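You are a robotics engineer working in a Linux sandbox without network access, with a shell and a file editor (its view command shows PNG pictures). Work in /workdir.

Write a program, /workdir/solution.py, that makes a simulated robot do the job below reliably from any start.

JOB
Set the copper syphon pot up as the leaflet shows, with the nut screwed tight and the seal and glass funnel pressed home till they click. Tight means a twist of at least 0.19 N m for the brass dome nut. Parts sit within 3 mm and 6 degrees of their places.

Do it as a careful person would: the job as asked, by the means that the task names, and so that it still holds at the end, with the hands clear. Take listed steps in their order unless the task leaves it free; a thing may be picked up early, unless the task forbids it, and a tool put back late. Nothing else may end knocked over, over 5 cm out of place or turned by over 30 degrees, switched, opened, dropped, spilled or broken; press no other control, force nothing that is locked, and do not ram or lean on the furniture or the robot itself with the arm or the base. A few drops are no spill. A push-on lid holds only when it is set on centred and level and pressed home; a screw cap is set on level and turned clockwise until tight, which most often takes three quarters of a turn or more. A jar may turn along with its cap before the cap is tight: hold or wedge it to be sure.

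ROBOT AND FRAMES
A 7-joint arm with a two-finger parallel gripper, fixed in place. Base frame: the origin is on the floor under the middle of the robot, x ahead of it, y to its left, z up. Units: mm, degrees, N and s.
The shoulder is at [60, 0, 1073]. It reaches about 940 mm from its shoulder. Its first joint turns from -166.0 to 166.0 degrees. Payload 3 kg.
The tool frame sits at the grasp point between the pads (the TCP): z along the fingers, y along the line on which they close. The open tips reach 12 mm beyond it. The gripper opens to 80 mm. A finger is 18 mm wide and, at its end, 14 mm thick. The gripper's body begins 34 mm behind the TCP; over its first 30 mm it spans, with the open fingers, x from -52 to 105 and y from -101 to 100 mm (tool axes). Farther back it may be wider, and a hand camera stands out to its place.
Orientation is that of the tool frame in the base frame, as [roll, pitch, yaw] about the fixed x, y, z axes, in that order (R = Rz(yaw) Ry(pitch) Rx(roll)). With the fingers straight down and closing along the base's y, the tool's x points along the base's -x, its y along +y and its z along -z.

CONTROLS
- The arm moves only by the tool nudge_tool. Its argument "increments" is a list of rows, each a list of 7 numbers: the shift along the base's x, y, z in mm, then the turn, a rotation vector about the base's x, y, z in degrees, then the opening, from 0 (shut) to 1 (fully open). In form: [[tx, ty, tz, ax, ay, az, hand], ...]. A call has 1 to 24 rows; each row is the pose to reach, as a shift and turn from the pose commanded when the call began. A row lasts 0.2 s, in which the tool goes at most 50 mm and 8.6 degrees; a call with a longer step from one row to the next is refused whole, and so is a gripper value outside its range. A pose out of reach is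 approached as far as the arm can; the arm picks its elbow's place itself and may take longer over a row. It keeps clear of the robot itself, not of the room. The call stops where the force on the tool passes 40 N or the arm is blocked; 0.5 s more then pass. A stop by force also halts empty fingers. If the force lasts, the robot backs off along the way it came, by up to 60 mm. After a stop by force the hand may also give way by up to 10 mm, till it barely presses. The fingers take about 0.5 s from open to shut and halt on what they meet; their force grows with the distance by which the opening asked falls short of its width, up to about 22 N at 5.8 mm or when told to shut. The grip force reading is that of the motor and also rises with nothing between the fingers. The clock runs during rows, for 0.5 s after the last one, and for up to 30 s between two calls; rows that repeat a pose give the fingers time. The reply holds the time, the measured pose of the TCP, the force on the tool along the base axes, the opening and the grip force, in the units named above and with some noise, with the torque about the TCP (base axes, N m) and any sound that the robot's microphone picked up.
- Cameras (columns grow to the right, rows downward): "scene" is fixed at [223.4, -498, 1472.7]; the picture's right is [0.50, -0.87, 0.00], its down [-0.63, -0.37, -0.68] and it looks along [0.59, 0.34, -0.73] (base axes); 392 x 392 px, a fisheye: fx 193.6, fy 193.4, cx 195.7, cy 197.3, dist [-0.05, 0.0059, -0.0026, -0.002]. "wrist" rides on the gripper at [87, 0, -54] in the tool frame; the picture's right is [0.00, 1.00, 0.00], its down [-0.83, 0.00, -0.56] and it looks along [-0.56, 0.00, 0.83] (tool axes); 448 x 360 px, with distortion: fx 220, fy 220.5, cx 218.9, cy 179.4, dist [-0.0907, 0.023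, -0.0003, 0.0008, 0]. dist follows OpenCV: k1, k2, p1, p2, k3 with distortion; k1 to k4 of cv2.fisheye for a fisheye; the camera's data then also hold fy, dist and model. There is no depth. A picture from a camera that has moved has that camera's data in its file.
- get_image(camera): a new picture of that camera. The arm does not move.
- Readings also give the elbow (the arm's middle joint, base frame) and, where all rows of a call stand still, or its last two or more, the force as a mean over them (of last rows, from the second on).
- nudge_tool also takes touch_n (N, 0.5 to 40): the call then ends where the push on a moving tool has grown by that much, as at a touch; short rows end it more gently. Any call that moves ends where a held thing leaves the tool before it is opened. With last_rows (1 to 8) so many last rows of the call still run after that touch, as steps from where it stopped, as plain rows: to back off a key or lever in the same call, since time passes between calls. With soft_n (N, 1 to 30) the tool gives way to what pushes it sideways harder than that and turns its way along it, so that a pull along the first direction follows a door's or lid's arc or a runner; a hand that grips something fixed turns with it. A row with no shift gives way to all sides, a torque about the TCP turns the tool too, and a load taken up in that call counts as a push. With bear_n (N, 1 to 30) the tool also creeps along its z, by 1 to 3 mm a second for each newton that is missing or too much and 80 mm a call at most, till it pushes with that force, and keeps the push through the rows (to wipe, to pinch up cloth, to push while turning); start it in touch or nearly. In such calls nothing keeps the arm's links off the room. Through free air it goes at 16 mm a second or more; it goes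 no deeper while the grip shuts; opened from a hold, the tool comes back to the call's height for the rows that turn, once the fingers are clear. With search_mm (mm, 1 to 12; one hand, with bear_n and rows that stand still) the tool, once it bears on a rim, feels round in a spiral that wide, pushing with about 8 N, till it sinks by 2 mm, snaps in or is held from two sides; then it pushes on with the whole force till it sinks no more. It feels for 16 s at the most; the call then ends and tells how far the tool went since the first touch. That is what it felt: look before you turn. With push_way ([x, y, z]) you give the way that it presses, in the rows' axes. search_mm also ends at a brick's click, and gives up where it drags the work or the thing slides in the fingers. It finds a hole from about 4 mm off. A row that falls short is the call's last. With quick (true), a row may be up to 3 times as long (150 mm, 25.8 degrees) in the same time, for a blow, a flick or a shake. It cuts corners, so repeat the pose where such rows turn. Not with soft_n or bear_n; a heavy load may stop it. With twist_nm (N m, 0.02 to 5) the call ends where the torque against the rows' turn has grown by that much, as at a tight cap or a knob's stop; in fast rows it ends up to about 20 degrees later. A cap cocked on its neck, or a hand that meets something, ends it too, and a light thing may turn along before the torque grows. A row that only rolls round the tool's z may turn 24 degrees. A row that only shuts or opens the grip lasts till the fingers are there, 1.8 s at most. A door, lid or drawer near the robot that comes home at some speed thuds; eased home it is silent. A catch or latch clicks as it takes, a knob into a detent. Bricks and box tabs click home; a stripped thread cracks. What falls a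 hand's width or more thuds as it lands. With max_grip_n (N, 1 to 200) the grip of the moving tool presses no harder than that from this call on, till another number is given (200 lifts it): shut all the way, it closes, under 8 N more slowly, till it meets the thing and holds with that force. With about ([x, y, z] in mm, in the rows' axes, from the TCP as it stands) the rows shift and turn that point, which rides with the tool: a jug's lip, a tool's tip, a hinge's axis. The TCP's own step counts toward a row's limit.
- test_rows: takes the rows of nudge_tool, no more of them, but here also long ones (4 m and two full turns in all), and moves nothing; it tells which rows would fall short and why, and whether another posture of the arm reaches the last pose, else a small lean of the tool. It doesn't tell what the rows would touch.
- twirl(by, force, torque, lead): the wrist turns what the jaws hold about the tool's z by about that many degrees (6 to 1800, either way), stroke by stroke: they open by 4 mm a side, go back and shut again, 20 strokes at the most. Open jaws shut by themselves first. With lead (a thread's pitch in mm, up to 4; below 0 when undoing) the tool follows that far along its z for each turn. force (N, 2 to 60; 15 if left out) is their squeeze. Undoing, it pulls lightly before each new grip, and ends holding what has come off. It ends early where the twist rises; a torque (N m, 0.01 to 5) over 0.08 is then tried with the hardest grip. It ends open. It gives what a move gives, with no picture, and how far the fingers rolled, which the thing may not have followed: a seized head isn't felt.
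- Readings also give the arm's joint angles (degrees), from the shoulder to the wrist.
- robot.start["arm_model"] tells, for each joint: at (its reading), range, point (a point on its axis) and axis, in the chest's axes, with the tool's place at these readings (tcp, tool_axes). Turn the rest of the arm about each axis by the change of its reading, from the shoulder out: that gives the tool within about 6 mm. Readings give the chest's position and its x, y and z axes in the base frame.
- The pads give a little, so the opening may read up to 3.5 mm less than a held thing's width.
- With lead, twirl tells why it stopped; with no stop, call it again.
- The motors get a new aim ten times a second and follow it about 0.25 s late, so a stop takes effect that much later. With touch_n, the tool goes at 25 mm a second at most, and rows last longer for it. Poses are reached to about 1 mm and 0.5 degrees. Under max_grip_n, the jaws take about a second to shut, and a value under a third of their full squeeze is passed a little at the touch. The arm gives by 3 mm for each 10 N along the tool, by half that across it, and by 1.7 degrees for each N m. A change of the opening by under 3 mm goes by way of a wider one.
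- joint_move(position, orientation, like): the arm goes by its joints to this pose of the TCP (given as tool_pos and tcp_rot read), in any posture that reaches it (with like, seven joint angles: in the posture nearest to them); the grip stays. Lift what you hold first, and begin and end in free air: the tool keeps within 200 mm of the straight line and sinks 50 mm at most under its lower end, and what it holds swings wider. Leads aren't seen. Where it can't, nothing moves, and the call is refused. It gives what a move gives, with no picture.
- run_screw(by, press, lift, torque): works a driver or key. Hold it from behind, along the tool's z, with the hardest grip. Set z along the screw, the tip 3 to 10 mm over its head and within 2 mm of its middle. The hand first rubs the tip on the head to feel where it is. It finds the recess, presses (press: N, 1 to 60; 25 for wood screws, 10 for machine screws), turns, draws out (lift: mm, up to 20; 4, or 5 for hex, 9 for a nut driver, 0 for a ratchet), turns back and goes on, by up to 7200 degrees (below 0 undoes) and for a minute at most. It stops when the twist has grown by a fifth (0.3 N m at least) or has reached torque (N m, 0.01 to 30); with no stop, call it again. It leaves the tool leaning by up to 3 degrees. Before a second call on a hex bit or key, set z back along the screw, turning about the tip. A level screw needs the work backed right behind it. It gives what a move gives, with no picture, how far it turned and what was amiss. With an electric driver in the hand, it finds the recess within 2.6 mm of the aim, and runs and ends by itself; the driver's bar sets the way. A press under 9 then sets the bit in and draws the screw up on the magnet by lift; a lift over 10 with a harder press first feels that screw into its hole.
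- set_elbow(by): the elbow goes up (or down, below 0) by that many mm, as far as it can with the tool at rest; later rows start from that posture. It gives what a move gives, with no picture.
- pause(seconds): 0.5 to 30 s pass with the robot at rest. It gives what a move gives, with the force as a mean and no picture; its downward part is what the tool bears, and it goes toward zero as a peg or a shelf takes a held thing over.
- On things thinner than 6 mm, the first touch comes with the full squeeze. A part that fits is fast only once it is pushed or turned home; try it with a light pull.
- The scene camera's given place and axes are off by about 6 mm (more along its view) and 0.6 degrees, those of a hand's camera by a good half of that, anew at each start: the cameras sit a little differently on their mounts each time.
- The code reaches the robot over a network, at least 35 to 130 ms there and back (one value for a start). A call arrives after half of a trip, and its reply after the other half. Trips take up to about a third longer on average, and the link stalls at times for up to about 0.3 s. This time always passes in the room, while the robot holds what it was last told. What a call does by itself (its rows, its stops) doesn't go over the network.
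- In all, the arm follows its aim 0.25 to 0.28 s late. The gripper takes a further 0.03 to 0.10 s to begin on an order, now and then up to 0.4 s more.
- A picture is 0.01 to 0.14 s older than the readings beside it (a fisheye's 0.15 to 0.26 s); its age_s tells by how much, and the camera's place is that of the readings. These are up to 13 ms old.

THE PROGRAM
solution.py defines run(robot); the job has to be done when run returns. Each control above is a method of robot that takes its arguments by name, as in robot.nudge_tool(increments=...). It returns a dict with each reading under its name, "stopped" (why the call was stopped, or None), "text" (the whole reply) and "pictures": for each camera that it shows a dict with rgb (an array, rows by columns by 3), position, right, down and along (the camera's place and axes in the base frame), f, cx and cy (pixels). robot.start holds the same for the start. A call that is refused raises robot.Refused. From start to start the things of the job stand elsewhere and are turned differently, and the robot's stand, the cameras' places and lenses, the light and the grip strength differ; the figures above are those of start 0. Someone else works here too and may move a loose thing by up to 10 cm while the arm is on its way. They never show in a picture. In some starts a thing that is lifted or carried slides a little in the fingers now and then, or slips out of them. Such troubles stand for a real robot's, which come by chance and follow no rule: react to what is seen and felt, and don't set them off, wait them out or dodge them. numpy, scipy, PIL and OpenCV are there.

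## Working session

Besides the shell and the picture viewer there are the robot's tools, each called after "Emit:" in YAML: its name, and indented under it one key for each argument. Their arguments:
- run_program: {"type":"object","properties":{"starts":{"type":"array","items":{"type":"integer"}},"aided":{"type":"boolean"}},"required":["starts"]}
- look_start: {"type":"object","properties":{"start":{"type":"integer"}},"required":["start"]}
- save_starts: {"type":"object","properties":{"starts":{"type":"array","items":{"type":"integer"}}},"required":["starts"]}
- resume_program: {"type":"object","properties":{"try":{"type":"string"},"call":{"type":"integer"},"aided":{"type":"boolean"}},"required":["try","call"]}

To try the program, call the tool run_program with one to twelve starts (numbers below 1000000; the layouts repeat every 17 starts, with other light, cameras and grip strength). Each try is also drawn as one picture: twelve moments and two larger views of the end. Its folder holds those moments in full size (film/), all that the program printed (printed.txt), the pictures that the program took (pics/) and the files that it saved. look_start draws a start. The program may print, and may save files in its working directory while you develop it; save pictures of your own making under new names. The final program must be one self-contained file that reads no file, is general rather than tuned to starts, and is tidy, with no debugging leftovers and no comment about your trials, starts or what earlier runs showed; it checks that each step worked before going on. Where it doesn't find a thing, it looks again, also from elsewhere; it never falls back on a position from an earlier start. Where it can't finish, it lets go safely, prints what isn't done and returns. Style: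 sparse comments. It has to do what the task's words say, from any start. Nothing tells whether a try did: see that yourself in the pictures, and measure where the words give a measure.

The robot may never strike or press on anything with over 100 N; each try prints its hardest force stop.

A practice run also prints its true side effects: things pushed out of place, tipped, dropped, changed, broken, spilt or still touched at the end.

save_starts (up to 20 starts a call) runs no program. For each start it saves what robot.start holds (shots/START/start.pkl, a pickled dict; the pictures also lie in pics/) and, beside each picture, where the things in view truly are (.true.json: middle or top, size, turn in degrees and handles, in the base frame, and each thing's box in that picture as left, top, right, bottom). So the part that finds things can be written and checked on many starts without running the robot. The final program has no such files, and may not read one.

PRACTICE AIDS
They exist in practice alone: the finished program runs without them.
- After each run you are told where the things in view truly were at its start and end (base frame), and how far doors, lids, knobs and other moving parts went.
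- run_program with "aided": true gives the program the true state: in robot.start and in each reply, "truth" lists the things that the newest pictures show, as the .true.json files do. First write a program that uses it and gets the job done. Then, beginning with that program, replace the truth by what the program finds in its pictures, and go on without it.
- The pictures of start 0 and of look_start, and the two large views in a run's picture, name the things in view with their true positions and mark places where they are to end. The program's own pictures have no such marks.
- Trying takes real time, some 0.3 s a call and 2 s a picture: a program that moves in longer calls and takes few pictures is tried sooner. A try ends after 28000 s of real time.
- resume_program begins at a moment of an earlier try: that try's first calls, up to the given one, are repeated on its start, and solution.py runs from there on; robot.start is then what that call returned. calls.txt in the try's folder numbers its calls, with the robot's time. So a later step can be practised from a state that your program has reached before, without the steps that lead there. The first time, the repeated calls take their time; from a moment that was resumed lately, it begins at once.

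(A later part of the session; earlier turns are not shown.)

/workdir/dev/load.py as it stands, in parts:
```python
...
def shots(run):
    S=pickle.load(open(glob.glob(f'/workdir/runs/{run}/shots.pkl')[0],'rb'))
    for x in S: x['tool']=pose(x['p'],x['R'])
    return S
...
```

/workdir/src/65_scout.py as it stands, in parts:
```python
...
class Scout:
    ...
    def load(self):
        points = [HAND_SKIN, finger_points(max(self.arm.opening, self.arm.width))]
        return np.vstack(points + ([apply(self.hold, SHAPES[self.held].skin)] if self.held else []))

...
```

```bash
cd /workdir && cat src/30_vision.py src/35_calibration.py dev/log.py dev/sum.py dev/e6.py dev/lay.py dev/t_plan.py dev/load.py
```

```text
# ---------------------------------------------------------------- vision

FINGER = [(0, 12), (0, -6), (6, -8), (12, -20), (0, -26), (0, -36), (26, -36), (26, -23), (14, -4), (14, 12)]


def sample(image, uv):
    flat = uv.reshape(-1, 2).astype(np.float32)
    rows = -(-len(flat) // 4096)
    grid = np.zeros((rows * 4096, 2), np.float32) if rows > 1 else np.zeros((max(1, len(flat)), 2), np.float32)
    grid[:len(flat)] = flat
    values = cv2.remap(image, grid.reshape(max(rows, 1), -1, 2), None, cv2.INTER_LINEAR)
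    return values.reshape(len(grid), -1)[:len(flat)].reshape(*uv.shape[:-1], -1 if len(flat) else 3)


class View:
    """One hand-camera picture with its edge fields and the pose it was taken from."""

    def __init__(self, picture, tool, width, mount):
        self.rgb, self.tool, self.width = np.asarray(picture["rgb"]), tool, width
        self.focal = np.array([picture["f"], picture.get("fy", picture["f"])])
        self.centre = np.array([picture["cx"], picture["cy"]])
        self.dist = np.array(picture["dist"], float)
        self.image = cv2.GaussianBlur(self.rgb.astype(np.float32), (0, 0), 0.6)
        gx, gy = (cv2.Scharr(self.image, -1, *d, scale=1 / 32) for d in ((1, 0), (0, 1)))
        tensor = 0
        for weights in ((0.58, 0.58, 0.58), (1.4, -1.4, 0), (0.6, 0.6, -1.2)):
            x, y = gx @ np.float32(weights), gy @ np.float32(weights)
            tensor = tensor + np.dstack([x * x - y * y, 2 * x * y, x * x + y * y])
        self.floor = (2.5 + 0.045 * cv2.GaussianBlur(self.image.mean(2), (0, 0), 6)) ** 2
        self.tensor = tensor / self.floor[..., None]
        self.remount(mount)

    def remount(self, mount):
        self.camera = self.tool @ mount
        self.eye = self.camera[:3, 3]
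        self.free = np.ones(self.rgb.shape[:2], np.uint8)
        for side, k in itertools.product((1, -1), ((0, 1, 2, 8, 9), (2, 3, 7, 8), (3, 4, 5, 6, 7))):
            corners = [(x, side * (self.width / 2 + FINGER[i][0]), FINGER[i][1]) for i in k for x in (-10, 10)]
            cv2.fillConvexPoly(self.free, cv2.convexHull(self.project(apply(self.tool, corners)).round().astype(np.int32)), 0)
        self.free[int(self.project(apply(self.tool, [(20, -50, -36)]))[0, 1]):] = 0
        self.free = cv2.erode(self.free, np.ones((5, 5), np.uint8), borderValue=0)
        field = self.tensor[..., :2] / (self.tensor[..., 2:] + 1)
        self.field = np.dstack([field, np.ones_like(self.floor)]) * self.free[..., None]

    def project(self, points):
        c = (points - self.eye) @ self.camera[:3, :3]
        depth = np.maximum(c[..., 2], 1e-3)
        x, y = np.clip(c[..., 0] / depth, -3, 3), np.clip(c[..., 1] / depth, -3, 3)
        k1, k2, p1, p2 = self.dist[:4]
        r2 = x * x + y * y
        gain = 1 + r2 * (k1 + r2 * k2)
        u = x * gain + 2 * p1 * x * y + p2 * (r2 + 2 * x * x)
        v = y * gain + 2 * p2 * x * y + p1 * (r2 + 2 * y * y)
        return np.stack([u, v], -1) * self.focal + self.centre

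    def rays(self, uv):
        """Unit rays in the camera's own axes."""
        K = np.array([[self.focal[0], 0, self.centre[0]], [0, self.focal[1], self.centre[1]], [0, 0, 1]])
        flat = cv2.undistortPointsIter(np.array(uv, float).reshape(-1, 1, 2), K, self.dist, None, None, (3, 30, 1e-9))
        return unit(np.c_[flat[:, 0], np.ones(len(flat))])

    def sees(self, points):
        return sample(self.field, self.project(points))[..., 2] > 0.99

    def outline(self, shape, T, others=(), spacing=2.5):
        """The body's unhidden edge points, with their normals in the picture."""
        step = max(0.8, spacing * norm(apply(T, shape.middle) - self.eye) / self.focal[0])
        P, D = shape.edges(apply(inv(T), self.eye), step)
        P, D = apply(T, P), D @ T[:3, :3].T
        for other, place in others:
            back = inv(place)
            keep = ~other.hides(apply(back, P), apply(back, self.eye), 0.3)
            P, D = P[keep], D[keep]
        return self.with_normals(P, D)

    def with_normals(self, P, D):
        along = self.project(P + 0.1 * D) - self.project(P)
        keep = norm(along) > 0.025 * self.focal[0] / norm(P - self.eye)
        return P[keep], unit(along[keep])[:, ::-1] * [1, -1]

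    def nearest_edges(self, P, normals, reach):
        """For each point, the offset in pixels to the picture's edge along its normal, and a weight."""
        steps = np.arange(-reach - 0.5, reach + 0.6, 0.5)
        t = sample(self.tensor, self.project(P)[:, None] + steps[:, None] * normals[:, None])
        x, y = normals.T[:, :, None]
        aligned = t[..., 0] * (x * x - y * y) + t[..., 1] * 2 * x * y
        power = np.sqrt(np.maximum(aligned + t[..., 2], 0) / 2)
        before, here, after = power[:, :-2], power[:, 1:-1], power[:, 2:]
        merit = (np.maximum(aligned, 0) / (t[..., 2] + 1))[:, 1:-1] * ((here >= before) & (here > after))
        best = (merit * (1 + here) ** 0.3 * np.exp(-(steps[1:-1] / reach) ** 2)).argmax(1)
        at = np.arange(len(P)), best
        fine = 0.25 * (after[at] - before[at]) / np.maximum(2 * here[at] - before[at] - after[at], 1e-6)
        return steps[1:-1][best] + np.clip(fine, -0.25, 0.25), merit[at]


def freedom(shift, turns, R=np.eye(3)):
    """Columns are the moves (shift, turn) that a fit may make, each as large as its likely error."""
    spread = np.array([*shift, *turns], float)
    return (np.kron(np.eye(2), R) * spread)[:, spread > 0]


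def moved(T, move, pivot):
    R = turn(*move[3:])
    return pose(pivot + move[:3] + R @ (T[:3, 3] - pivot), R @ T[:3, :3])


def slopes(view, P, normals, pivot):
    """How far each edge point moves along its normal for each mm and degree of the body's motion."""
    uv = view.project(P)
    g = np.stack([((view.project(P + 0.05 * e) - uv) * normals).sum(1) / 0.05 for e in np.eye(3)], 1)
    return np.c_[g, np.radians(np.cross(P - pivot, g))]


def refine(shape, T, views, moves, others=(), pivot=None, reaches=(3, 2.5, 2, 1.5, 1.5)):
    """Fits a pose to the edges; returns it with the share of the edges that match."""
    prior, pivot = T, shape.middle if pivot is None else pivot
    for reach in reaches:
        centre, J, r, w, unseen = apply(T, pivot), [], [], [], 0
        for view in views:
            P, normals = view.outline(shape, T, others)
            keep = view.sees(P)
            unseen += (~keep).sum() / len(views)
            if keep.sum() > 4:
                offset, weight = view.nearest_edges(P[keep], normals[keep], reach)
                J.append(slopes(view, P[keep], normals[keep], centre) @ moves)
                r.append(offset)
                w.append(weight)
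        if not J:
            return T, 0.0
        J, r, w = np.vstack(J), np.concatenate(r), np.concatenate(w)
        gone = np.linalg.pinv(moves) @ np.r_[centre - apply(prior, pivot), rotvec(T[:3, :3] @ prior[:3, :3].T)]
        x = np.zeros(len(gone))
        for scale in (reach, reach / 2, reach / 3, reach / 3):
            weight = 0.5 * w / (1 + ((r - J @ x) / scale) ** 2)
            x = np.linalg.solve((J.T * weight) @ J + np.eye(len(x)), (J.T * weight) @ r - gone)
        T = moved(T, moves @ x, centre)
    return T, (np.minimum(1, 2 * w) * np.exp(-(r - J @ x) ** 2)).sum() / (len(r) + 0.2 * unseen + 5)


def scan(shape, views, centre, reach, step, yaws, vacant, count):
    """The poses on a level grid at which the shape's edges agree best with the pictures."""
    block = np.r_[np.mgrid[-5:6, -5:6].reshape(2, -1), np.zeros((1, 121))].T * step
    n = max(0, int(np.ceil(reach / step / 11 - 0.5)))
    cells = centre + np.r_[np.mgrid[-n:n + 1, -n:n + 1].reshape(2, -1), np.zeros((1, (2 * n + 1) ** 2))].T * 11 * step
    cells = cells[norm(cells - centre) < reach + 7 * step]
    sums, counts = np.zeros((2, len(cells), len(yaws), len(block)))
    turns, outlines = [turn(z=yaw) for yaw in yaws], {}
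    for view in views:
        far = norm(centre - view.eye)
        field = cv2.GaussianBlur(view.field, (0, 0), 0.3 + 0.35 * step * view.focal[0] / far)
        for i in np.flatnonzero(view.sees(cells[:, None] + block).any(1)):
            for k, turned in enumerate(turns):
                eye = (view.eye - cells[i]) @ turned - shape.middle
                key = (*np.round(5 * unit(eye)), round(2 * np.log(norm(eye))))
                if key not in outlines:
                    P, D = shape.edges(shape.middle + unit(key[:3]) * np.exp(key[3] / 2), shape.radius / 12)
                    some = np.linspace(0, len(P) - 1, min(len(P), 90)).astype(int)
                    outlines[key] = P[some], D[some]
                P, D = outlines[key]
                P, normals = view.with_normals(cells[i] + P @ turned.T, D @ turned.T)
                f, (x, y) = sample(field, view.project(P + block[:, None])), normals.T
                sums[i, k] += (f[..., 0] @ (x * x - y * y) + f[..., 1] @ (2 * x * y)) / max(len(P), 1)
                counts[i, k] += f[..., 2].sum(1) / max(len(P), 1)
    merit = sums / (counts + 0.25 * len(views))
    spots, spins, merit = (cells[:, None] + block).reshape(-1, 3), merit.argmax(1).ravel(), merit.max(1).ravel()
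    merit[(norm(spots - centre) > reach + step) | ~vacant(spots)] = 0
    found = []
    while len(found) < count and merit.max() > 0:
        best = merit.argmax()
        found.append(pose(spots[best], turns[spins[best]]))
        merit[norm(spots - spots[best]) < 2.5 * step] = 0
    return found


def tint(shape, T, views):
    points = apply(T, shape.middle + (shape.skin - shape.middle) * (0.7 if shape.round else 1))
    colours = np.vstack([sample(view.image, view.project(points))[view.sees(points)] for view in views]) + 4
    return np.median(np.log(colours[:, [0, 2]] / colours[:, [1]]), 0) if len(colours) else np.zeros(2)


# ---------------------------------------------------------------- the camera's true seat

FINGER_EDGES = np.array([
    [(9, 12.7, 9.25), (9, 0, 8.9)], [(9, 9.3, -5.9), (9, 9.15, 6.7)], [(9, 14.3, -6.1), (9, 14.2, 6.7)],
    [(-9, 8, -5.9), (-9, 1.6, -5.7)], [(9, 7.7, -6.05), (9, 0.1, -6)], [(9, 26.5, -22.3), (9, 17.1, -8.5)],
    [(9, 18.1, -21.9), (9, 9.7, -9)], [(-7.5, 8.55, -5.75), (7, 7.5, -6.7)], [(-9, 15.7, -21.5), (-9, 8.9, -8.4)]])


def landmarks(view):
    gray = cv2.resize(cv2.cvtColor(view.rgb, cv2.COLOR_RGB2GRAY), None, fx=2, fy=2, interpolation=cv2.INTER_CUBIC)
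    mask = cv2.resize(cv2.erode(view.free, np.ones((7, 7), np.uint8)), None, fx=2, fy=2)
    points, marks = cv2.SIFT_create(contrastThreshold=0.015, enable_precise_upscale=True).detectAndCompute(gray, mask)
    return (view.rays([(np.array(p.pt) - 0.5) / 2 for p in points]), marks) if len(points) > 8 else None


def finger_misses(view, reach):
    """Rows of how the fingers' edges miss those in the picture: slopes for a move of the camera, then the offset."""
    edges = FINGER_EDGES + [0, view.width / 2, 0]
    start, end = apply(view.tool, np.vstack([edges, edges * [1, -1, 1]])).swapaxes(0, 1)
    k, s = subdivide(norm(end - start), 1.0)
    P, normals = view.with_normals(start[k] + s[:, None] * (end - start)[k], unit(end - start)[k])
    offset, weight = view.nearest_edges(P, normals, reach)
    return np.c_[slopes(view, P, normals, view.eye) @ np.kron(np.eye(2), view.camera[:3, :3]), offset][weight > 0.5]


def calibrate(views, mount):
    """The mount with which rays to the same landmark meet and the fingers show where they are."""
    found = [(k, marks) for k, marks in enumerate(map(landmarks, views)) if marks]
    pairs = [(i, j, *rays_i[best.queryIdx], *rays_j[best.trainIdx])
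             for (i, (rays_i, marks_i)), (j, (rays_j, marks_j)) in itertools.combinations(found, 2)
             for best, second in cv2.BFMatcher().knnMatch(marks_i, marks_j, k=2) if best.distance < 0.72 * second.distance]
    if len(pairs) < 100:
        raise Trouble("too little is seen to check the camera")
    pairs, tools = np.array(pairs), np.array([view.tool for view in views])

    def misses(x, pairs, fingers):
        cameras = tools @ mount @ pose(x[:3], turn(*x[3:]))
        A, B = cameras[pairs[:, 0].astype(int)], cameras[pairs[:, 1].astype(int)]
        a, b = np.einsum("nij,nj->ni", A[:, :3, :3], pairs[:, 2:5]), np.einsum("nij,nj->ni", B[:, :3, :3], pairs[:, 5:])
        across_a, across_b = np.cross(B[:, :3, 3] - A[:, :3, 3], a), np.cross(B[:, :3, 3] - A[:, :3, 3], b)
        rays = views[0].focal[0] * (across_a * b).sum(1) / np.hypot(norm(across_a), norm(across_b))
        return np.r_[rays, fingers @ np.r_[x, 1]]

    none = np.zeros((0, 7))
    for scale, reach in ((3, 0), (1, 0), (1, 4), (0.5, 2.5), (0.3, 1.5)):
        near = pairs[abs(misses(np.zeros(6), pairs, none)) < 4 * scale]
        fingers = np.vstack([finger_misses(view, reach) for view in views]) if reach else none
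        x = least_squares(misses, np.zeros(6), args=(near, fingers), loss="cauchy", f_scale=scale).x
        mount = mount @ pose(x[:3], turn(*x[3:]))
        for view in views:
            view.remount(mount)
    return mount


# ---- dev logging
import pickle, os, time, traceback
SHOTS, CALLS, TRUTH, LABEL, LOG, FRESH = [], [], {}, [''], [], []
KEY = {'holder': 'wick holder', 'arm': 'fork arm'}
def short(n): n = n.split()[-1]; return KEY.get(n, n)
def L(*a): LOG.append(f'[{len(CALLS)}] ' + ' '.join(str(np.round(x, 1).tolist()) if isinstance(x, np.ndarray) else f'{x:.2f}' if isinstance(x, float) else str(x) for x in a))
class Spy:
    def __init__(s, robot):
        s._r = robot; s.start = robot.start; s.Refused = robot.Refused; s.last = robot.start; s._truth(robot.start)
    def _truth(s, r):
        if r.get('truth') is not None: FRESH[:] = [short(t['name']) for t in r['truth']]
        for t in r.get('truth') or []: TRUTH[short(t['name'])] = t
    def __getattr__(s, n):
        f = getattr(s._r, n)
        def g(**kw):
            r = f(**kw); s._truth(r)
            if n == 'get_image':
                SHOTS.append(dict(name=LABEL[0], pic=r['pictures'][kw['camera']], p=np.array(s.last['tool_pos']), R=Rotation.from_euler('xyz', s.last['tcp_rot'], degrees=True).as_matrix(), width=s.last['width'], truth=dict(TRUTH), fresh=[t['name'] for t in r.get('truth') or []], call=len(CALLS),
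                                  mount=JOB[0].arm.mount, places=dict(JOB[0].places), held=JOB[0].held, hold=JOB[0].hold))
                L('  shot', len(SHOTS) - 1)
            elif 'tool_pos' in r: s.last = r
            CALLS.append((n, LABEL[0], kw, {k: v for k, v in r.items() if k not in ('pictures', 'truth')}))
            opts = {k: v for k, v in kw.items() if k not in ('increments', 'push_way', 'camera', 'seconds')}
            if r.get('stopped') or r.get('heard') or 'bear_n' in kw or n in ('twirl', 'joint_move'):
                L('  ', n, opts if n != 'joint_move' else '', r['tool_pos'], 'F', r.get('mean force', r['wrist_force']), 'w', r['width'], (r.get('stopped') or '')[:70], r.get('heard') or '', r.get('fingers rolled', ''))
            return r
        return g
JOB = []
def err(name, T):
    if name not in FRESH or T is None: return 'no truth'
    t = TRUTH[name]; d = apply(T, SHAPES[name].middle) - t['centre']
    return f"err {d.round(1).tolist()} tilt {tilt(T):.1f}/{t['tilt']}" + ('' if SHAPES[name].round else f" yaw {heading(T[:3, 0]):.1f}/{t['yaw']}")
def hook(cls, name, after=None, before=None):
    f = getattr(cls, name)
    def g(s, *a, **k):
        if before: before(s, *a, **k)
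        r = f(s, *a, **k)
        if after: after(s, r, *a, **k)
        return r
    setattr(cls, name, g)
QS = []
def qs(): r = ' '.join(f'{q:.2f}' for q in QS[-8:]); QS.clear(); return 'q ' + r
def lab(x):
    def f(s, step, *a): LABEL[0] = step.name + ' ' + x; L('==', LABEL[0], *a, 't', s.arm.reply['time_s'])
    return f
hook(Scout, 'fit', lambda s, r, *a, **k: QS.append(r[1]))
hook(Scout, 'settle_on', lambda s, r, name, *a: L('see', name, err(name, r) if r is not None else 'NONE', qs()))
hook(Scout, 'seek', before=lambda s, n: L('SEEK', n))
hook(Scout, 'survey', lambda s, r: L('table', s.bench.table, err('stand', s.places['stand'])))
hook(Job, 'pick', lambda s, r, st: L('picked', s.arm.width, 'lean', s.grip.lean, 'yaw', facing(s.arm.tool), qs()), lab('pick'))
hook(Job, 'place', before=lab('place'))
hook(Job, 'regroup', before=lab('REGROUP'))
hook(Job, 'measure_hold', lambda s, r, v: L('hold', err(s.held, v.tool @ s.hold), s.hold[:3, 3], qs()))
hook(Job, 'follow_stand', lambda s, r, v: L('stand', s.places['stand'][:2, 3], err('stand', s.places['stand']), qs()))
hook(Job, 'line_up', lambda s, r, st, sp: st.onto != 'stand' and L('onto', err(st.onto, s.places[st.onto]), qs()))
hook(Job, 'reach_depth', lambda s, r, st, d: L('depth after', s.shortfall(st)), lambda s, st, d: L('depth', s.shortfall(st), 'off', ((s.arm.tool @ s.hold) - s.seat(st))[:2, 3]))
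hook(Job, 'release', lambda s, r, st: L('placed', err(st.name, s.places[st.name]), 'off seat', (s.places[st.name] - s.seat(st))[:3, 3], qs(), *([err('fork arm', s.places['fork arm'])] if st.name == 'nut' else [])), lambda s, st: L('release', s.shortfall(st)))
hook(Job, '__init__', lambda s, r, robot: JOB.append(s))
_run = run
def run(robot):
    t = time.time()
    try: _run(Spy(robot))
    except Exception: L(traceback.format_exc()); print(traceback.format_exc()[-600:])
    finally:
        L('real', time.time() - t, 'cpu', time.process_time())
        open('log.txt', 'w').write('\n'.join(LOG) + '\n')
        pickle.dump(SHOTS, open('shots.pkl', 'wb')); pickle.dump(CALLS, open('calls.pkl', 'wb'))
"""notable lines of the logs of a run"""
import sys,glob,re,numpy as np
for f in sorted(sum((glob.glob(f'/workdir/runs/{r}*/log.txt') for r in sys.argv[1:]),[]),key=lambda f:(f[14:17],int(f.split('start')[1].split('/')[0]))):
    out=[]; cur=''; last=None; shot=''
    for l in open(f):
        l=l.rstrip().replace('nudge_tool','').replace(', ',' ')
        if ' shot ' in l: shot=l.split()[-1]; continue
        if ' == ' in l: cur=l.split('== ')[1].split(' t ')[0]
        note=any(k in l for k in ('REGROUP','SEEK','NONE','Traceback','Error','left the tool','search_mm','pop','crack','thud','passed','blocked'))
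        m=re.search(r'err \[([^]]*)\]',l)
        if m and np.hypot(*map(float,m[1].split()[:2]))>1.8: note=True
        if ' hold ' in l:
            h=np.array(list(map(float,re.findall(r'\[([^]]*)\]',l)[-1].split())))
            if last is not None and last[0]==cur and np.linalg.norm(h-last[1])>4: note=True; l+=f' SLID {np.linalg.norm(h-last[1]):.1f}'
            last=cur,h
        if ' placed ' in l and 'fork' not in cur:
            m=re.search(r'off seat \[([^]]*)\]',l); q=re.search(r' q ([\d. ]+)',l)
            if np.linalg.norm(list(map(float,m[1].split())))>2.2 or float(q[1].split()[-1])<.36: note=True
        if ' placed ' in l and 'nut' in cur: fork=re.findall(r'yaw (\S+)',l)
        if note: out.append(f'  {cur[:14]} s{shot} '+re.sub(' +',' ',l)[:175])
    print(f.split('/')[3],l.split('] ')[-1],'fork',globals().pop('fork',''),'|',open(f.replace('log.txt','printed.txt')).read().strip().split('\n')[-1][:60]); 
    if out: print('\n'.join(out[:int(__import__("os").environ.get("N",14))]))

STEPS[:] = [s for s in STEPS if s.name in ('fork arm', 'nut', 'globe', 'seal', 'funnel', 'lid', 'stirrer')]
def tighten(self):
    arm = self.arm; arm.look(); L('before', err('stand', self.places['stand']), TRUTH['nut']['yaw'], TRUTH['fork arm']['yaw'], 'q7', arm.joints[6])
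    arm.roll(arm.joints[6] + 20, 16); arm.grip(0); L('gripped', arm.reply['grip_force'], arm.width)
    arm.roll(-48, 24, twist_nm=0.22); L('TW', arm.stopped and arm.stopped[:60], arm.reply['moment'], facing(arm.tool)); arm.weigh(); L('TW pause', arm.reply['moment'], facing(arm.tool))
    out = []
    for k in range(8):
        arm.roll(-2, 2); out.append((round(facing(arm.tool), 1), arm.reply['moment'][2]))
    L('TW curve', out); arm.grip(36); arm.look(); L('TW after', err('stand', self.places['stand']), TRUTH['nut']['yaw'], TRUTH['fork arm']['yaw'])
Job.tighten = tighten
exec(open('/workdir/dev/load.py').read())
import json
def layout(s):
    t={x['name']:x for c in('wrist','scene') for x in json.load(open(f'/workdir/shots/{s}/pics/000_{c}.true.json'))['things']}
    W=true_poses(t.values()); g=W['globe']; R=g[:3,:3]
    W['board']=pose(g[:3,3]-R@np.array(ON_BOARD['globe']),R)
    for k,v in ON_BOARD.items(): W[k]=W['board']@pose(v)
    W['stand']=pose((535,493,750),turn(z=-45)); return W
class Fake:
    def __init__(s,n): s.start=pickle.load(open(f'/workdir/shots/{n}/start.pkl','rb'))
ch=Chain(Fake(0).start)
def job_at(run,shot=None,call=None):
    S=shots(run); x=S[shot]; C=pickle.load(open(f'/workdir/runs/{run}/calls.pkl','rb')); s=int(run.split('start')[1])
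    j=Job(Fake(s%17)); j.places.update(x['places']); j.held,j.hold=x['held'],x['hold']; j.bench.table=j.places['stand'][2,3]; j.arm.mount=x['mount']
    r=[c[3] for c in C[:call or x['call']] if 'tool_pos' in c[3]][-1]; j.arm.note(r); j.arm.opening=0 if j.held else j.arm.width
    return j
def why(j,stops):
    b,load,A,q=j.bench,j.load(),j.arm.tool,j.arm.joints
    print('from',A[:3,3].round(),round(facing(A)),q.round(),'to',[T[:3,3].round() for T in stops],round(facing(stops[0])),'gaps',round(b.gap(apply(A,load)),1),round(b.gap(apply(stops[0],load)),1))
    t=time.time(); d=b.route(A,q,stops,load); print(' direct',d is not None)
    if d is None:
        way,high=b.change_posture(A,q,stops,load); print(' up',way[-1][:3,3].round(),'swing to',high.round(),j.arm.chain.forward(high)[0][:3,3].round(),f'{time.time()-t:.0f}s')
exec(open('/workdir/dev/lay.py').read())
for s in map(int,sys.argv[1:]):
    t=time.time(); j=Job(Fake(s)); j.places.update(layout(s)); W=j.places; arm=j.arm; out=[]
    arm.tool=pose((480,470,1120),aim(235)); arm.joints=ch.solve(arm.tool,np.array([55,13,-8,94,2,73,-188.]),30)
    def go(*stops,**k):
        q=j.bench.trace([arm.tool,*stops],arm.joints)[1]
        if q is None: raise Trouble('go')
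        arm.tool,arm.joints=stops[-1],q
    def swing(q): arm.joints=q; arm.tool=ch.forward(q)[0]; out.append('S')
    arm.go,arm.swing=go,swing
    try:
        for st in STEPS:
            m,g,stops=j.plan(st); arm.opening=arm.width=g.wide; j.travel(*stops); go(*stops[1:]); out.append(f'{st.name[:3]}{m:.0f}')
            j.hold=j.expected_hold(st,g,stops[1]); j.held=st.name; del W[st.name]; arm.opening=arm.width=g.width
            m,stops=j.plan_place(st,g,j.hold); j.travel(*stops); go(*stops[1:]); j.held=None; W[st.name]=j.seat(st)
    except Trouble as e: out.append(f'FAIL {st.name} {e}')
    print(s,f'{time.time()-t:.0f}s',*out,flush=True)
import glob, pickle, sys, time
for _f in sorted(glob.glob('/workdir/src/[1-8]*.py')): exec(compile(open(_f).read(),_f,'exec'))
MOUNT = pose((86.8, 0, -54.1), np.array([[0, 1, 0], [-0.82681, 0, -0.56248], [-0.56248, 0, 0.82681]]).T)
def given(p): return pose(p['position'],Rotation.from_matrix(np.array([p['right'],p['down'],p['along']]).T).as_matrix())
def views_of(S,mount=MOUNT):
    """old shots (no pause): tool from the camera's place, with the constant bias taken out"""
    G=[given(x['pic'])@inv(MOUNT) for x in S]; d=np.median([x['p']-g[:3,3] for x,g in zip(S,G)],0); w=np.median([rotvec(x['R']@g[:3,:3].T) for x,g in zip(S,G)],0)
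    V=[View(x['pic'],pose(g[:3,3]+d,turn(*w)@g[:3,:3]),x.get('width') or 80,mount) for x,g in zip(S,G)]
    for v,x in zip(V,S): v.name,v.truth,v.fresh=x.get('name'),x.get('truth'),x.get('fresh')
    return V
def run_views(run,mount=MOUNT): return views_of(pickle.load(open(glob.glob(f'/workdir/runs/{run}*/shots.pkl')[0],'rb')),mount)
def overlay(view,shape,T,others=(),size=420,label=''):
    P,n=view.outline(shape,T,others); k=view.sees(P); uv=view.project(P)
    if k.sum()<3: k[:]=True
    if len(uv)==0: uv=view.project(apply(T,shape.skin)); k=np.ones(len(uv),bool)
    lo,hi=uv[k].min(0),uv[k].max(0); c=(lo+hi)/2; h=max((hi-lo).max()/2+8,20); sc=size/(2*h)
    M=np.array([[-sc,0,size/2+sc*c[0]],[0,-sc,size/2+sc*c[1]]])
    im=cv2.warpAffine(view.rgb,M,(size,size),flags=cv2.INTER_CUBIC)
    for p,ok in zip(uv@M[:,:2].T+M[:,2],k): cv2.circle(im,tuple((np.clip(p,-999,9999)*16).round().astype(int).tolist()),16,(0,255,255) if ok else (255,0,255),-1,cv2.LINE_AA,4)
    cv2.putText(im,label,(3,14),0,.45,(0,0,0),3);cv2.putText(im,label,(3,14),0,.45,(255,255,0),1)
    return im
def sheet(ims,cols=4,f='/workdir/tmp/s.png'):
    ims=list(ims)
    while len(ims)%cols: ims.append(np.zeros_like(ims[0]))
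    cv2.imwrite(f,np.vstack([np.hstack(ims[i:i+cols]) for i in range(0,len(ims),cols)])[...,::-1])
KEY={'holder':'wick holder','arm':'fork arm'}
def true_pose(t):
    n=t['name'].split()[-1]; n=KEY.get(n,n)
    if n not in SHAPES: return n,None
    R=turn(z=t['yaw']); return n,pose(np.array(t['centre'])-R@SHAPES[n].middle,R)
def true_poses(ts):
    d={n:T for n,T in map(true_pose,ts) if T is not None}
    for t in ts:
        n,T=true_pose(t)
        if T is not None and t['tilt']<1: d[n][2,3]=t['foot_top_z'][0]
    return d
def survey(s, mount=None):
    f=sorted(glob.glob(f'/workdir/runs/02[01]_start{s}/shots.pkl'))[0]; S=pickle.load(open(f,'rb'))
    if mount is None: mount=pickle.load(open('/workdir/tmp/cal.pkl','rb'))[s]
    return views_of(S,mount),S[-1]['truth']
def six(C): return np.r_[C[:3,3],rotvec(C[:3,:3])]
np.set_printoptions(suppress=True,linewidth=170,precision=2)
def shots(run):
    S=pickle.load(open(glob.glob(f'/workdir/runs/{run}/shots.pkl')[0],'rb'))
    for x in S: x['tool']=pose(x['p'],x['R'])
    return S
def view_of(x,mount=None): return View(x['pic'],x['tool'],x['width'],x['mount'] if mount is None else mount)
def truth_of(x,n):
    t=x['truth'].get(n)
    if t is None or t['name'] not in x['fresh']: return None
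    T=pose(np.array(t['centre'])-turn(z=t['yaw'])@SHAPES[n].middle,turn(z=t['yaw']))
    if n=='stand': T[2,3]=750
    return T
```

View /workdir/start0/pics/000_scene.png

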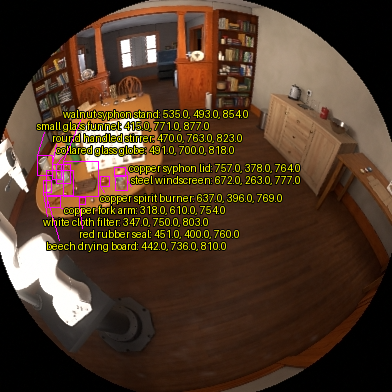

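```bash
cd /workdir && ls runs | tail -30; python3 - <<'E'
import pickle,glob
for f in sorted(glob.glob('runs/02[234]*/calls.pkl')):
    C=pickle.load(open(f,'rb'))
    print(f, 'grip', max(c[3].get('grip_force',0) for c in C))
    for i,c in enumerate(C):
        if c[0]=='twirl':
            r=c[3]; print('  ',i,round(c[2]['by']),r['tool_pos'],r['moment'],r['width'],r.get('fingers rolled'),r['stopped'],r.get('heard'),r['joint angles'][6])
C=pickle.load(open('runs/023_start2/calls.pkl','rb'))
print([c[3]['text'] for c in C if c[0]=='twirl'][-1])
E
grep -h "TW\|before\|gripped" runs/024*/log.txt; cat runs/024_start5/printed.txt | tail -20; ls runs/024_start5
```

```text
020_start0
020_start1
020_start10
020_start11
020_start2
020_start3
020_start4
020_start5
020_start6
020_start7
020_start8
020_start9
021_start12
021_start13
021_start14
021_start15
021_start16
022_start0
022_start1
023_start2
023_start3
023_start4
023_start5
023_start6
023_start7
023_start8
023_start9
024_start5
024_start7
024_start8
runs/022_start0/calls.pkl grip 22.8
   306 1700 [494.1, 534.5, 967.7] [-0.04, -0.01, 0.02] 38.9 1060.0 None None 102.7
   307 1700 [494.1, 534.4, 964.8] [0.03, 0.02, 0.02] 38.9 1019.0 the twist at the wrist rose to the torque asked for None 16.1
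runs/022_start1/calls.pkl grip 34.8
   254 1700 [494.0, 535.6, 965.5] [-0.03, 0.0, 0.03] 38.9 1060.0 None None 106.0
   255 1700 [493.3, 535.9, 961.3] [0.01, 0.0, 0.02] 39.1 1080.0 None None 106.7
   256 1700 [493.9, 537.2, 961.4] [0.0, 0.05, -0.01] 39.8 227.0 the twist at the wrist rose to the torque asked for None 16.9
runs/023_start2/calls.pkl grip 39.8
   293 1700 [494.0, 534.4, 970.3] [-0.04, -0.03, 0.04] 38.8 880.0 None None 102.2
   294 1700 [494.2, 534.2, 966.9] [0.0, 0.01, 0.02] 38.9 900.0 None None 102.7
   295 1700 [494.3, 534.1, 966.1] [0.03, 0.02, -0.02] 39.3 287.0 the twist at the wrist rose to the torque asked for None 37.3
runs/023_start3/calls.pkl grip 40.4
runs/023_start4/calls.pkl grip 27.5
runs/023_start5/calls.pkl grip 38.8
   326 1700 [493.3, 534.2, 967.3] [0.01, -0.01, 0.0] 38.9 880.0 None None 102.6
   327 1700 [493.5, 534.4, 963.8] [-0.01, -0.02, -0.01] 39.0 900.0 None None 104.1
   328 1700 [493.2, 534.2, 962.1] [0.01, 0.0, -0.01] 39.4 296.0 the twist at the wrist rose to the torque asked for None 3.2
runs/023_start6/calls.pkl grip 36.1
   288 1700 [494.5, 533.8, 966.5] [-0.02, -0.04, 0.02] 40.0 880.0 None None 103.9
   289 1700 [493.9, 533.7, 963.3] [0.02, 0.0, 0.01] 38.8 900.0 None None 105.5
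   290 1700 [493.7, 534.2, 962.2] [-0.01, -0.01, 0.0] 39.5 284.0 the twist at the wrist rose to the torque asked for None -2.1
runs/023_start7/calls.pkl grip 27.7
   334 1700 [493.8, 534.0, 966.5] [-0.02, 0.02, -0.02] 39.5 1060.0 None None 100.2
   335 1700 [493.1, 534.9, 962.4] [0.01, -0.01, -0.04] 40.2 1080.0 None None 101.2
   336 1700 [494.3, 533.9, 961.6] [-0.01, -0.01, 0.02] 39.4 900.0 None None 100.9
   337 1700 [493.9, 534.1, 960.5] [-0.05, 0.02, -0.03] 40.2 900.0 None None 101.2
   380 1700 [477.1, 552.9, 949.8] [0.01, 0.04, -0.03] 0.0 57.0 the grip shut on nothing None 84.6
   409 1700 [491.9, 532.6, 965.2] [0.02, 0.01, 0.02] 0.0 0.0 the jaws are shut, and hold nothing None 110.8
   447 1700 [492.3, 531.8, 970.2] [0.05, -0.03, 0.05] 0.0 0.0 the jaws are shut, and hold nothing None 81.3
runs/023_start8/calls.pkl grip 27.0
   288 1700 [493.5, 534.5, 967.7] [0.02, -0.02, -0.01] 39.2 880.0 None None 103.6
   289 1700 [494.0, 533.7, 963.2] [0.02, -0.01, 0.03] 39.2 1080.0 None None 105.0
   290 1700 [493.8, 534.2, 962.2] [-0.03, -0.02, -0.02] 39.8 85.0 the twist at the wrist rose to the torque asked for None 9.6
runs/023_start9/calls.pkl grip 23.7
runs/024_start5/calls.pkl grip 38.8
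   96 1700 [493.6, 533.9, 968.0] [-0.01, 0.05, -0.01] 39.1 880.0 None None 103.3
   97 1470 [493.9, 533.7, 964.3] [0.02, 0.01, -0.04] 39.5 900.0 None None 104.2
   98 404 [493.8, 533.3, 962.7] [0.01, 0.02, 0.04] 39.2 404.0 None None 113.2
runs/024_start7/calls.pkl grip 27.9
   81 1700 [493.1, 533.4, 967.4] [-0.02, 0.02, 0.0] 39.2 1080.0 None None 117.4
   82 1238 [493.6, 533.1, 962.1] [0.03, 0.01, -0.02] 39.2 1060.0 None None 100.0
runs/024_start8/calls.pkl grip 26.7
   74 1700 [494.3, 534.1, 966.1] [0.0, 0.01, -0.04] 39.0 1070.0 None None 117.5
   75 809 [494.8, 534.2, 963.3] [-0.02, -0.04, -0.01] 39.0 810.0 None None 34.5
time_s: 593.0
tool_pos: [494.3, 534.1, 966.1]
tcp_rot: [-177.6, 0.4, -160.6]
wrist_force: [-0.1, -0.4, -0.3]
mean force: [-0.19, 0.12, 0.05]
moment: [0.03, 0.02, -0.02]
width: 39.3
grip_force: 0.0
joint angles: [41.8, 31.3, 11.7, 90.2, -9.6, 60.4, 37.3]
elbow: [226.0, 167.8, 1302.7]
chest position: [0.1, -0.0, 1072.8]
chest axes: [[1.0, 0.0, 0.0], [0.0, 1.0, 0.0], [0.0, 0.0, 1.0]]
fingers rolled: 287.0
strokes: 4
stopped: the twist at the wrist rose to the torque asked for
[101] before err [0.3, 0.2, 2.6] tilt 0.0/0 yaw -45.1/-45.0 -76.00 -46.00 q7 113.20
[103] gripped 37.80 24.30
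[104] TW stopped in row 3: the torque grew by the amount asked; the c [0.01, 0.0, -0.15] 69.70
[105] TW pause [-0.07, 0.04, 0.02] 69.90
[113] TW curve [(np.float64(68.7), 0.29), (np.float64(66.8), 0.27), (np.float64(64.8), 0.34), (np.float64(62.6), 0.34), (np.float64(60.7), 0.37), (np.float64(58.8), 0.37), (np.float64(56.7), 0.35), (np.float64(54.8), 0.26)]
[116] TW after err [0.3, 0.2, 2.6] tilt 0.0/0 yaw -45.1/-45.0 -82.00 -47.00
[85] before err [0.3, -0.2, 2.6] tilt 0.0/0 yaw -44.7/-45.0 -28.00 -46.00 q7 100.00
[87] gripped 27.00 24.50
[88] TW stopped in row 3: the torque grew by the amount asked; the c [0.05, 0.11, -0.03] 69.50
[89] TW pause [0.03, 0.04, 0.0] 69.50
[97] TW curve [(np.float64(68.3), 0.15), (np.float64(66.1), 0.13), (np.float64(64.2), 0.17), (np.float64(62.2), 0.17), (np.float64(60.2), 0.2), (np.float64(58.2), 0.1), (np.float64(56.1), 0.14), (np.float64(53.8), 0.07)]
[100] TW after err [0.3, -0.2, 2.6] tilt 0.0/0 yaw -44.7/-45.0 -30.00 -47.00
[78] before err [0.4, 0.1, 2.6] tilt 0.0/0 yaw -45.1/-45.0 125.00 -46.00 q7 34.50
[80] gripped 25.80 25.10
[81] TW None [0.01, -0.03, -0.01] 27.89
[82] TW pause [-0.01, -0.03, -0.01] 27.89
[90] TW curve [(np.float64(26.1), 0.0), (np.float64(24.2), 0.05), (np.float64(22.2), 0.05), (np.float64(20.1), 0.01), (np.float64(18.4), 0.03), (np.float64(16.2), 0.03), (np.float64(14.1), 0.03), (np.float64(12.1), -0.01)]
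[93] TW after err [0.4, 0.1, 2.6] tilt 0.0/0 yaw -45.1/-45.0 61.00 -46.00
fork arm: the fingers did not close on it
lid: it does not go in
lid: it does not go in
The syphon pot is set up.
calls.pkl
calls.txt
film
film.png
log.txt
pics
printed.txt
shots.pkl
solution.py
```

```bash
cd /workdir && python3 - <<'E'
import pickle,glob
S=pickle.load(open('runs/023_start2/shots.pkl','rb'))
print(S[-1]['truth']['nut'])
for r in ['023_start7','023_start5','022_start0','022_start1','023_start6','023_start8']:
    S=pickle.load(open(f'runs/{r}/shots.pkl','rb'))
    print(r,[(x['call'],x['truth']['nut']['centre'][2],x['truth']['nut']['yaw']) for x in S if x['name'].startswith('nut place') or x['name']=='globe pick'][:6])
E
sed -n 85,116p runs/024_start5/calls.txt | cut -c1-220; grep -n "" runs/023_start7/log.txt | sed -n '/nut place/,/REGROUP/p' | head -30 | cut -c1-200
```

```text
{'name': 'brass dome nut', 'centre': [494.0, 534.0, 960.0], 'size': [26.0, 26.0, 22.0], 'yaw': -83.0, 'tilt': 0, 'foot_top_z': [949.0, 971.0]}
023_start7 [(298, 805.0, -17.0), (301, 990.0, -14.0), (313, 977.0, -14.0), (340, 960.0, -35.0), (343, 960.0, -35.0), (355, 960.0, -35.0)]
023_start5 [(290, 806.0, -61.0), (293, 989.0, -59.0), (306, 977.0, -59.0), (332, 960.0, -91.0), (335, 960.0, -91.0), (347, 960.0, -91.0)]
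022_start0 [(279, 805.0, -54.0), (283, 990.0, -15.0), (291, 976.0, -14.0), (311, 960.0, -35.0), (314, 960.0, -35.0), (328, 960.0, -35.0)]
022_start1 [(231, 806.0, -27.0), (234, 991.0, -25.0), (237, 978.0, -25.0), (260, 960.0, -57.0), (263, 960.0, -57.0), (277, 960.0, -57.0)]
023_start6 [(258, 806.0, -56.0), (261, 991.0, -53.0), (271, 976.0, -54.0), (294, 960.0, -85.0), (297, 960.0, -85.0), (307, 960.0, -85.0)]
023_start8 [(254, 806.0, -66.0), (257, 989.0, -75.0), (266, 977.0, -75.0), (294, 960.0, -91.0), (297, 960.0, -91.0), (311, 960.0, -91.0)]
85 170.6 s nudge_tool
86 172.0 s pause
87 172.1 s get_image
88 173.8 s nudge_tool
89 174.8 s nudge_tool
90 175.8 s nudge_tool
91 176.8 s nudge_tool
92 178.8 s nudge_tool
93 180.9 s nudge_tool
94 183.1 s nudge_tool
95 184.3 s nudge_tool
96 185.5 s nudge_tool
97 244.1 s twirl
98 303.6 s twirl
99 343.4 s twirl
100 344.8 s pause
101 344.8 s get_image
102 348.6 s nudge_tool
103 350.1 s nudge_tool
104 351.1 s nudge_tool
105 352.5 s pause
106 353.5 s nudge_tool
107 354.5 s nudge_tool
108 355.4 s nudge_tool
109 356.4 s nudge_tool
110 357.4 s nudge_tool
111 358.3 s nudge_tool
112 359.3 s nudge_tool
113 360.3 s nudge_tool
114 361.6 s nudge_tool
115 363.0 s pause
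116 363.1 s get_image
158:[297] == nut place t 439.60
159:[298]   shot 42
160:[299] hold err [1.0, 0.2, 0.1] tilt 0.5/0 [-0.9, 0.1, 15.0] q 0.70 0.70 0.70 0.08
161:[301]   shot 43
162:[302] hold err [0.3, 1.4, -0.5] tilt 0.4/0 [-0.9, 0.1, 14.9] q 0.74 0.74 0.74 0.12
163:[302] stand [535.8, 493.2] err [0.8, 0.2, 2.1] tilt 0.0/0 yaw -45.1/-45.0 q 0.64
164:[313]   shot 44
165:[314] hold err [0.1, 1.2, -0.5] tilt 0.1/0 [-0.9, 0.1, 14.9] q 0.64 0.66 0.64 0.18
166:[314] stand [535.4, 493.0] err [0.4, -0.0, 2.1] tilt 0.0/0 yaw -44.9/-45.0 q 0.62
167:[319]    nudge_tool {'touch_n': 3} [494.0, 533.8, 971.2] F [-0.1, 0.6, -0.5] w 24.70 stopped in row 6: the force on the tool changed by as much as was aske  
168:[319] depth 7.78 off [0.3, 0.7]
169:[320]    nudge_tool {'bear_n': 4} [494.0, 533.8, 971.2] F [0.18, 0.25, 3.41] w 24.70   
170:[327] depth after 7.78
171:[328]    nudge_tool {'bear_n': 5} [494.0, 533.8, 971.1] F [-0.21, -0.2, 4.23] w 24.70   
172:[329]    nudge_tool {'bear_n': 6} [494.2, 533.7, 970.9] F [-0.7, -0.7, 4.3] w 24.70   
173:[335]    twirl {'by': 1700, 'force': 20, 'torque': 0.26, 'lead': 1.25} [493.8, 534.0, 966.5] F [-0.08, 0.14, -0.08] w 39.50   1060.00
174:[336]    twirl {'by': 1700, 'force': 20, 'torque': 0.26, 'lead': 1.25} [493.1, 534.9, 962.4] F [-0.09, 0.2, -0.13] w 40.20   1080.00
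175:[337]    twirl {'by': 1700, 'force': 20, 'torque': 0.26, 'lead': 1.25} [494.3, 533.9, 961.6] F [-0.02, -0.05, -0.18] w 39.40   900.00
176:[338]    twirl {'by': 1700, 'force': 20, 'torque': 0.26, 'lead': 1.25} [493.9, 534.1, 960.5] F [0.13, -0.48, 0.21] w 40.20   900.00
177:[338] == nut REGROUP it does not get tight t 754.90
178:[339] == nut place t 759.70
179:[340]   shot 45
180:[341] hold err [0.5, -0.1, 27.7] tilt 0.1/0 [-0.9, 0.1, 16.7] q 0.01 0.09 0.09 0.08
181:[343]   shot 46
182:[344] hold err [0.8, -0.1, 28.1] tilt 0.5/0 [-1.1, 0.1, 18.3] q 0.01 0.11 0.12 0.05
183:[344] stand [535.4, 492.8] err [0.4, -0.2, 2.1] tilt 0.0/0 yaw -45.1/-45.0 q 0.64
184:[355]   shot 47
185:[356] hold err [0.5, 0.1, 6.4] tilt 0.8/0 [-1.5, 0.1, 28.1] q 0.03 0.20 0.19 0.23
186:[356] stand [535.4, 492.7] err [0.4, -0.3, 2.1] tilt 0.0/0 yaw -45.0/-45.0 q 0.68
187:[362]   shot 48
```

```bash
cd /workdir && cat > dev/x1.py <<'E'
import numpy as np
def run(robot):
    st={'r':robot.start}
    def N(rows,**k):
        r=robot.nudge_tool(increments=rows,**k); st['r']=r; return r
    def yaw():
        r=robot.get_image(camera='wrist'); t={x['name'].split()[-1]:x for x in r['truth']}
        return t['nut']['yaw'],t['nut']['centre'][2],t['arm']['yaw'],t['stand']['yaw']
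    def roll(a,n,h,**k): return N([[0,0,0,0,0,a*(i+1)/n,h] for i in range(n)],**k)
    print(robot.start['tool_pos'],robot.start['tcp_rot'],yaw())
    N([[0,0,964-robot.start['tool_pos'][2],0,0,0,.45]]*3)
    for tw in (.12,.12,.12,.12,.16,.19,.22,.25,.28,.31,.35,.4,.5):
        roll(st['r']['joint angles'][6]+10,10,.45)
        r=N([[0,0,0,0,0,0,0]]*2); g=r['grip_force'],r['width']; y0=r['tcp_rot'][2]
        r=roll(-72,24,0,twist_nm=tw); a=(r['stopped'] or '')[:18],round((y0-r['tcp_rot'][2])%360,1),r['moment'][2],r.get('heard')
        N([[0,0,0,0,0,0,.45]]*2)
        print(tw,g,a,yaw())
E
cp dev/x1.py solution.py; sed -n 72,80p runs/024_start8/calls.txt;  sed -n 80,86p runs/024_start7/calls.txt
```

```text
72 151.7 s nudge_tool
73 153.0 s nudge_tool
74 154.2 s nudge_tool
75 222.9 s twirl
76 280.9 s twirl
77 282.3 s pause
78 282.5 s get_image
79 286.4 s nudge_tool
80 287.8 s nudge_tool
80 162.9 s nudge_tool
81 164.1 s nudge_tool
82 232.4 s twirl
83 302.3 s twirl
84 303.6 s pause
85 303.7 s get_image
86 307.5 s nudge_tool
```

Emit:
resume_program:
  try: "024_start8"
  call: 77
  aided: true

```text
start 8: the program ran to its end; ended at 408 s after 67 calls; force stops 0; side effects: none; picture: runs/025_start8/film.png
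truly, at the start (base frame, mm): copper spirit burner middle [636.0, 381.0, 769.0], turned -43.0 degrees; white wick holder middle [406.0, 698.0, 775.0], turned -36.0 degrees; steel snuffer middle [430.0, 434.0, 761.0], turned -40.0 degrees; steel windscreen middle [690.0, 311.0, 777.0], turned -24.0 degrees; copper fork arm middle [351.0, 620.0, 754.0], turned -36.0 degrees; collared glass globe middle [479.0, 672.0, 818.0], turned -36.0 degrees; white cloth filter middle [347.0, 749.0, 803.0], turned -36.0 degrees; copper syphon lid middle [747.0, 387.0, 764.0], turned -45.0 degrees; round handled stirrer middle [470.0, 738.0, 823.0], turned -36.0 degrees; brass dome nut middle [410.0, 545.0, 761.0], turned -50.0 degrees; red rubber seal middle [483.0, 375.0, 760.0], turned -40.0 degrees; small glass funnel middle [417.0, 757.0, 877.0], turned -36.0 degrees; walnut syphon stand middle [535.0, 493.0, 854.0], turned -45.0 degrees; beech drying board middle [438.0, 717.0, 810.0], turned -36.0 degrees
truly, at the end (base frame, mm): copper spirit burner middle [636.0, 381.0, 769.0], turned -43.0 degrees; white wick holder middle [406.0, 698.0, 775.0], turned -36.0 degrees; steel snuffer middle [430.0, 434.0, 761.0], turned -40.0 degrees; steel windscreen middle [690.0, 311.0, 777.0], turned -24.0 degrees; copper fork arm middle [523.0, 505.0, 944.0], turned -47.0 degrees; collared glass globe middle [479.0, 672.0, 818.0], turned -36.0 degrees; white cloth filter middle [347.0, 749.0, 803.0], turned -36.0 degrees; copper syphon lid middle [747.0, 387.0, 764.0], turned -45.0 degrees; round handled stirrer middle [470.0, 738.0, 823.0], turned -36.0 degrees; brass dome nut middle [493.0, 536.0, 960.0], turned -56.0 degrees; red rubber seal middle [483.0, 375.0, 760.0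], turned -40.0 degrees; small glass funnel middle [417.0, 757.0, 877.0], turned -36.0 degrees; walnut syphon stand middle [535.0, 496.0, 854.0], turned -44.0 degrees; beech drying board middle [438.0, 717.0, 810.0], turned -36.0 degrees; flask cup middle [679.0, 834.0, 982.0], turned -45.0 degrees; vacuum flask middle [679.0, 834.0, 876.0], turned -45.0 degrees
[493.8, 533.8, 972.4] [-179.7, 0.4, -159.3] (126.0, 961.0, -46.0, -45.0)
0.12 (26.0, 25.1) ('', 71.7, 0.05, None) (54.0, 960.0, -46.0, -45.0)
0.12 (25.9, 25.0) ('', 72.0, 0.03, None) (-18.0, 960.0, -46.0, -45.0)
0.12 (26.4, 24.6) ('stopped in row 9: ', 23.6, -0.09, None) (-41.0, 960.0, -46.0, -45.0)
0.12 (25.5, 24.6) ('stopped in row 3: ', 1.7, 0.01, None) (-40.0, 960.0, -46.0, -44.0)
0.16 (25.9, 24.6) ('stopped in row 4: ', 7.9, -0.02, None) (-44.0, 960.0, -46.0, -44.0)
0.19 (26.0, 24.6) ('stopped in row 3: ', 6.0, -0.1, None) (-46.0, 960.0, -46.0, -44.0)
0.22 (26.5, 24.9) ('stopped in row 7: ', 17.4, -0.09, None) (-49.0, 960.0, -46.0, -44.0)
0.25 (26.4, 24.9) ('stopped in row 8: ', 17.2, -0.13, None) (-50.0, 960.0, -46.0, -44.0)
0.28 (26.5, 24.9) ('stopped in row 7: ', 19.4, -0.05, None) (-50.0, 960.0, -46.0, -44.0)
0.31 (26.0, 25.0) ('', 71.8, 0.16, None) (-52.0, 960.0, -46.0, -44.0)
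0.35 (25.7, 24.8) ('', 71.5, 0.14, None) (-54.0, 960.0, -46.0, -44.0)
0.4 (25.8, 24.9) ('', 71.8, 0.13, None) (-55.0, 960.0, -47.0, -44.0)
0.5 (25.7, 25.4) ('', 71.7, 0.2, None) (-56.0, 960.0, -47.0, -44.0)
```

Emit:
resume_program:
  try: "024_start7"
  call: 84
  aided: true

```text
start 7: the program ran to its end; ended at 407 s after 67 calls; force stops 0; side effects: none; picture: runs/026_start7/film.png
truly, at the start (base frame, mm): copper spirit burner middle [646.0, 394.0, 769.0], turned -43.0 degrees; white wick holder middle [344.0, 713.0, 775.0], turned -38.0 degrees; steel snuffer middle [441.0, 369.0, 761.0], turned -9.0 degrees; steel windscreen middle [658.0, 264.0, 777.0], turned -52.0 degrees; copper fork arm middle [332.0, 563.0, 754.0], turned -42.0 degrees; collared glass globe middle [416.0, 685.0, 818.0], turned -38.0 degrees; white cloth filter middle [286.0, 766.0, 803.0], turned -38.0 degrees; copper syphon lid middle [782.0, 377.0, 764.0], turned -41.0 degrees; round handled stirrer middle [409.0, 751.0, 823.0], turned -38.0 degrees; brass dome nut middle [389.0, 468.0, 761.0], turned -17.0 degrees; red rubber seal middle [592.0, 340.0, 760.0], turned -49.0 degrees; small glass funnel middle [357.0, 772.0, 877.0], turned -38.0 degrees
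truly, at the end (base frame, mm): copper spirit burner middle [646.0, 394.0, 769.0], turned -43.0 degrees; white wick holder middle [344.0, 713.0, 775.0], turned -38.0 degrees; steel snuffer middle [441.0, 369.0, 761.0], turned -9.0 degrees; steel windscreen middle [658.0, 264.0, 777.0], turned -52.0 degrees; copper fork arm middle [521.0, 503.0, 944.0], turned -47.0 degrees; collared glass globe middle [416.0, 685.0, 818.0], turned -38.0 degrees; white cloth filter middle [286.0, 766.0, 803.0], turned -38.0 degrees; round handled stirrer middle [409.0, 751.0, 823.0], turned -38.0 degrees; brass dome nut middle [491.0, 535.0, 960.0], turned -36.0 degrees; red rubber seal middle [592.0, 340.0, 760.0], turned -49.0 degrees; small glass funnel middle [357.0, 772.0, 877.0], turned -38.0 degrees; walnut syphon stand middle [533.0, 494.0, 854.0], turned -44.0 degrees; beech drying board middle [376.0, 731.0, 810.0], turned -38.0 degrees; flask cup middle [679.0, 834.0, 982.0], turned -45.0 degrees; vacuum flask middle [679.0, 834.0, 876.0], turned -45.0 degrees; leaflet middle [859.0, 528.0, 883.0], turned -45.0 degrees
[492.1, 533.3, 961.7] [-179.5, 0.0, 131.4] (-29.0, 960.0, -46.0, -44.0)
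0.12 (27.2, 24.8) ('stopped in row 2: ', 1.3, -0.06, None) (-29.0, 960.0, -46.0, -44.0)
0.12 (27.1, 24.9) ('stopped in row 2: ', 0.3, 0.0, None) (-30.0, 960.0, -46.0, -44.0)
0.12 (27.2, 25.1) ('stopped in row 2: ', 0.2, -0.02, None) (-30.0, 960.0, -46.0, -44.0)
0.12 (27.3, 25.2) ('stopped in row 2: ', 0.6, 0.01, None) (-30.0, 960.0, -46.0, -44.0)
0.16 (26.8, 25.1) ('stopped in row 2: ', 0.6, 0.13, None) (-30.0, 960.0, -46.0, -44.0)
0.19 (27.6, 25.0) ('stopped in row 3: ', 1.7, 0.02, None) (-30.0, 960.0, -46.0, -44.0)
0.22 (27.6, 24.6) ('stopped in row 2: ', 1.3, 0.02, None) (-31.0, 960.0, -46.0, -44.0)
0.25 (26.9, 24.7) ('stopped in row 3: ', 1.6, -0.01, None) (-31.0, 960.0, -46.0, -44.0)
0.28 (26.9, 25.0) ('', 71.7, 0.2, None) (-32.0, 960.0, -46.0, -44.0)
0.31 (27.3, 25.2) ('', 71.9, 0.17, None) (-33.0, 960.0, -46.0, -44.0)
0.35 (27.3, 24.7) ('', 71.7, 0.17, None) (-34.0, 960.0, -46.0, -44.0)
0.4 (27.5, 24.8) ('', 71.8, 0.19, None) (-35.0, 960.0, -47.0, -44.0)
0.5 (27.4, 24.9) ('', 71.7, 0.14, None) (-36.0, 960.0, -47.0, -44.0)
```

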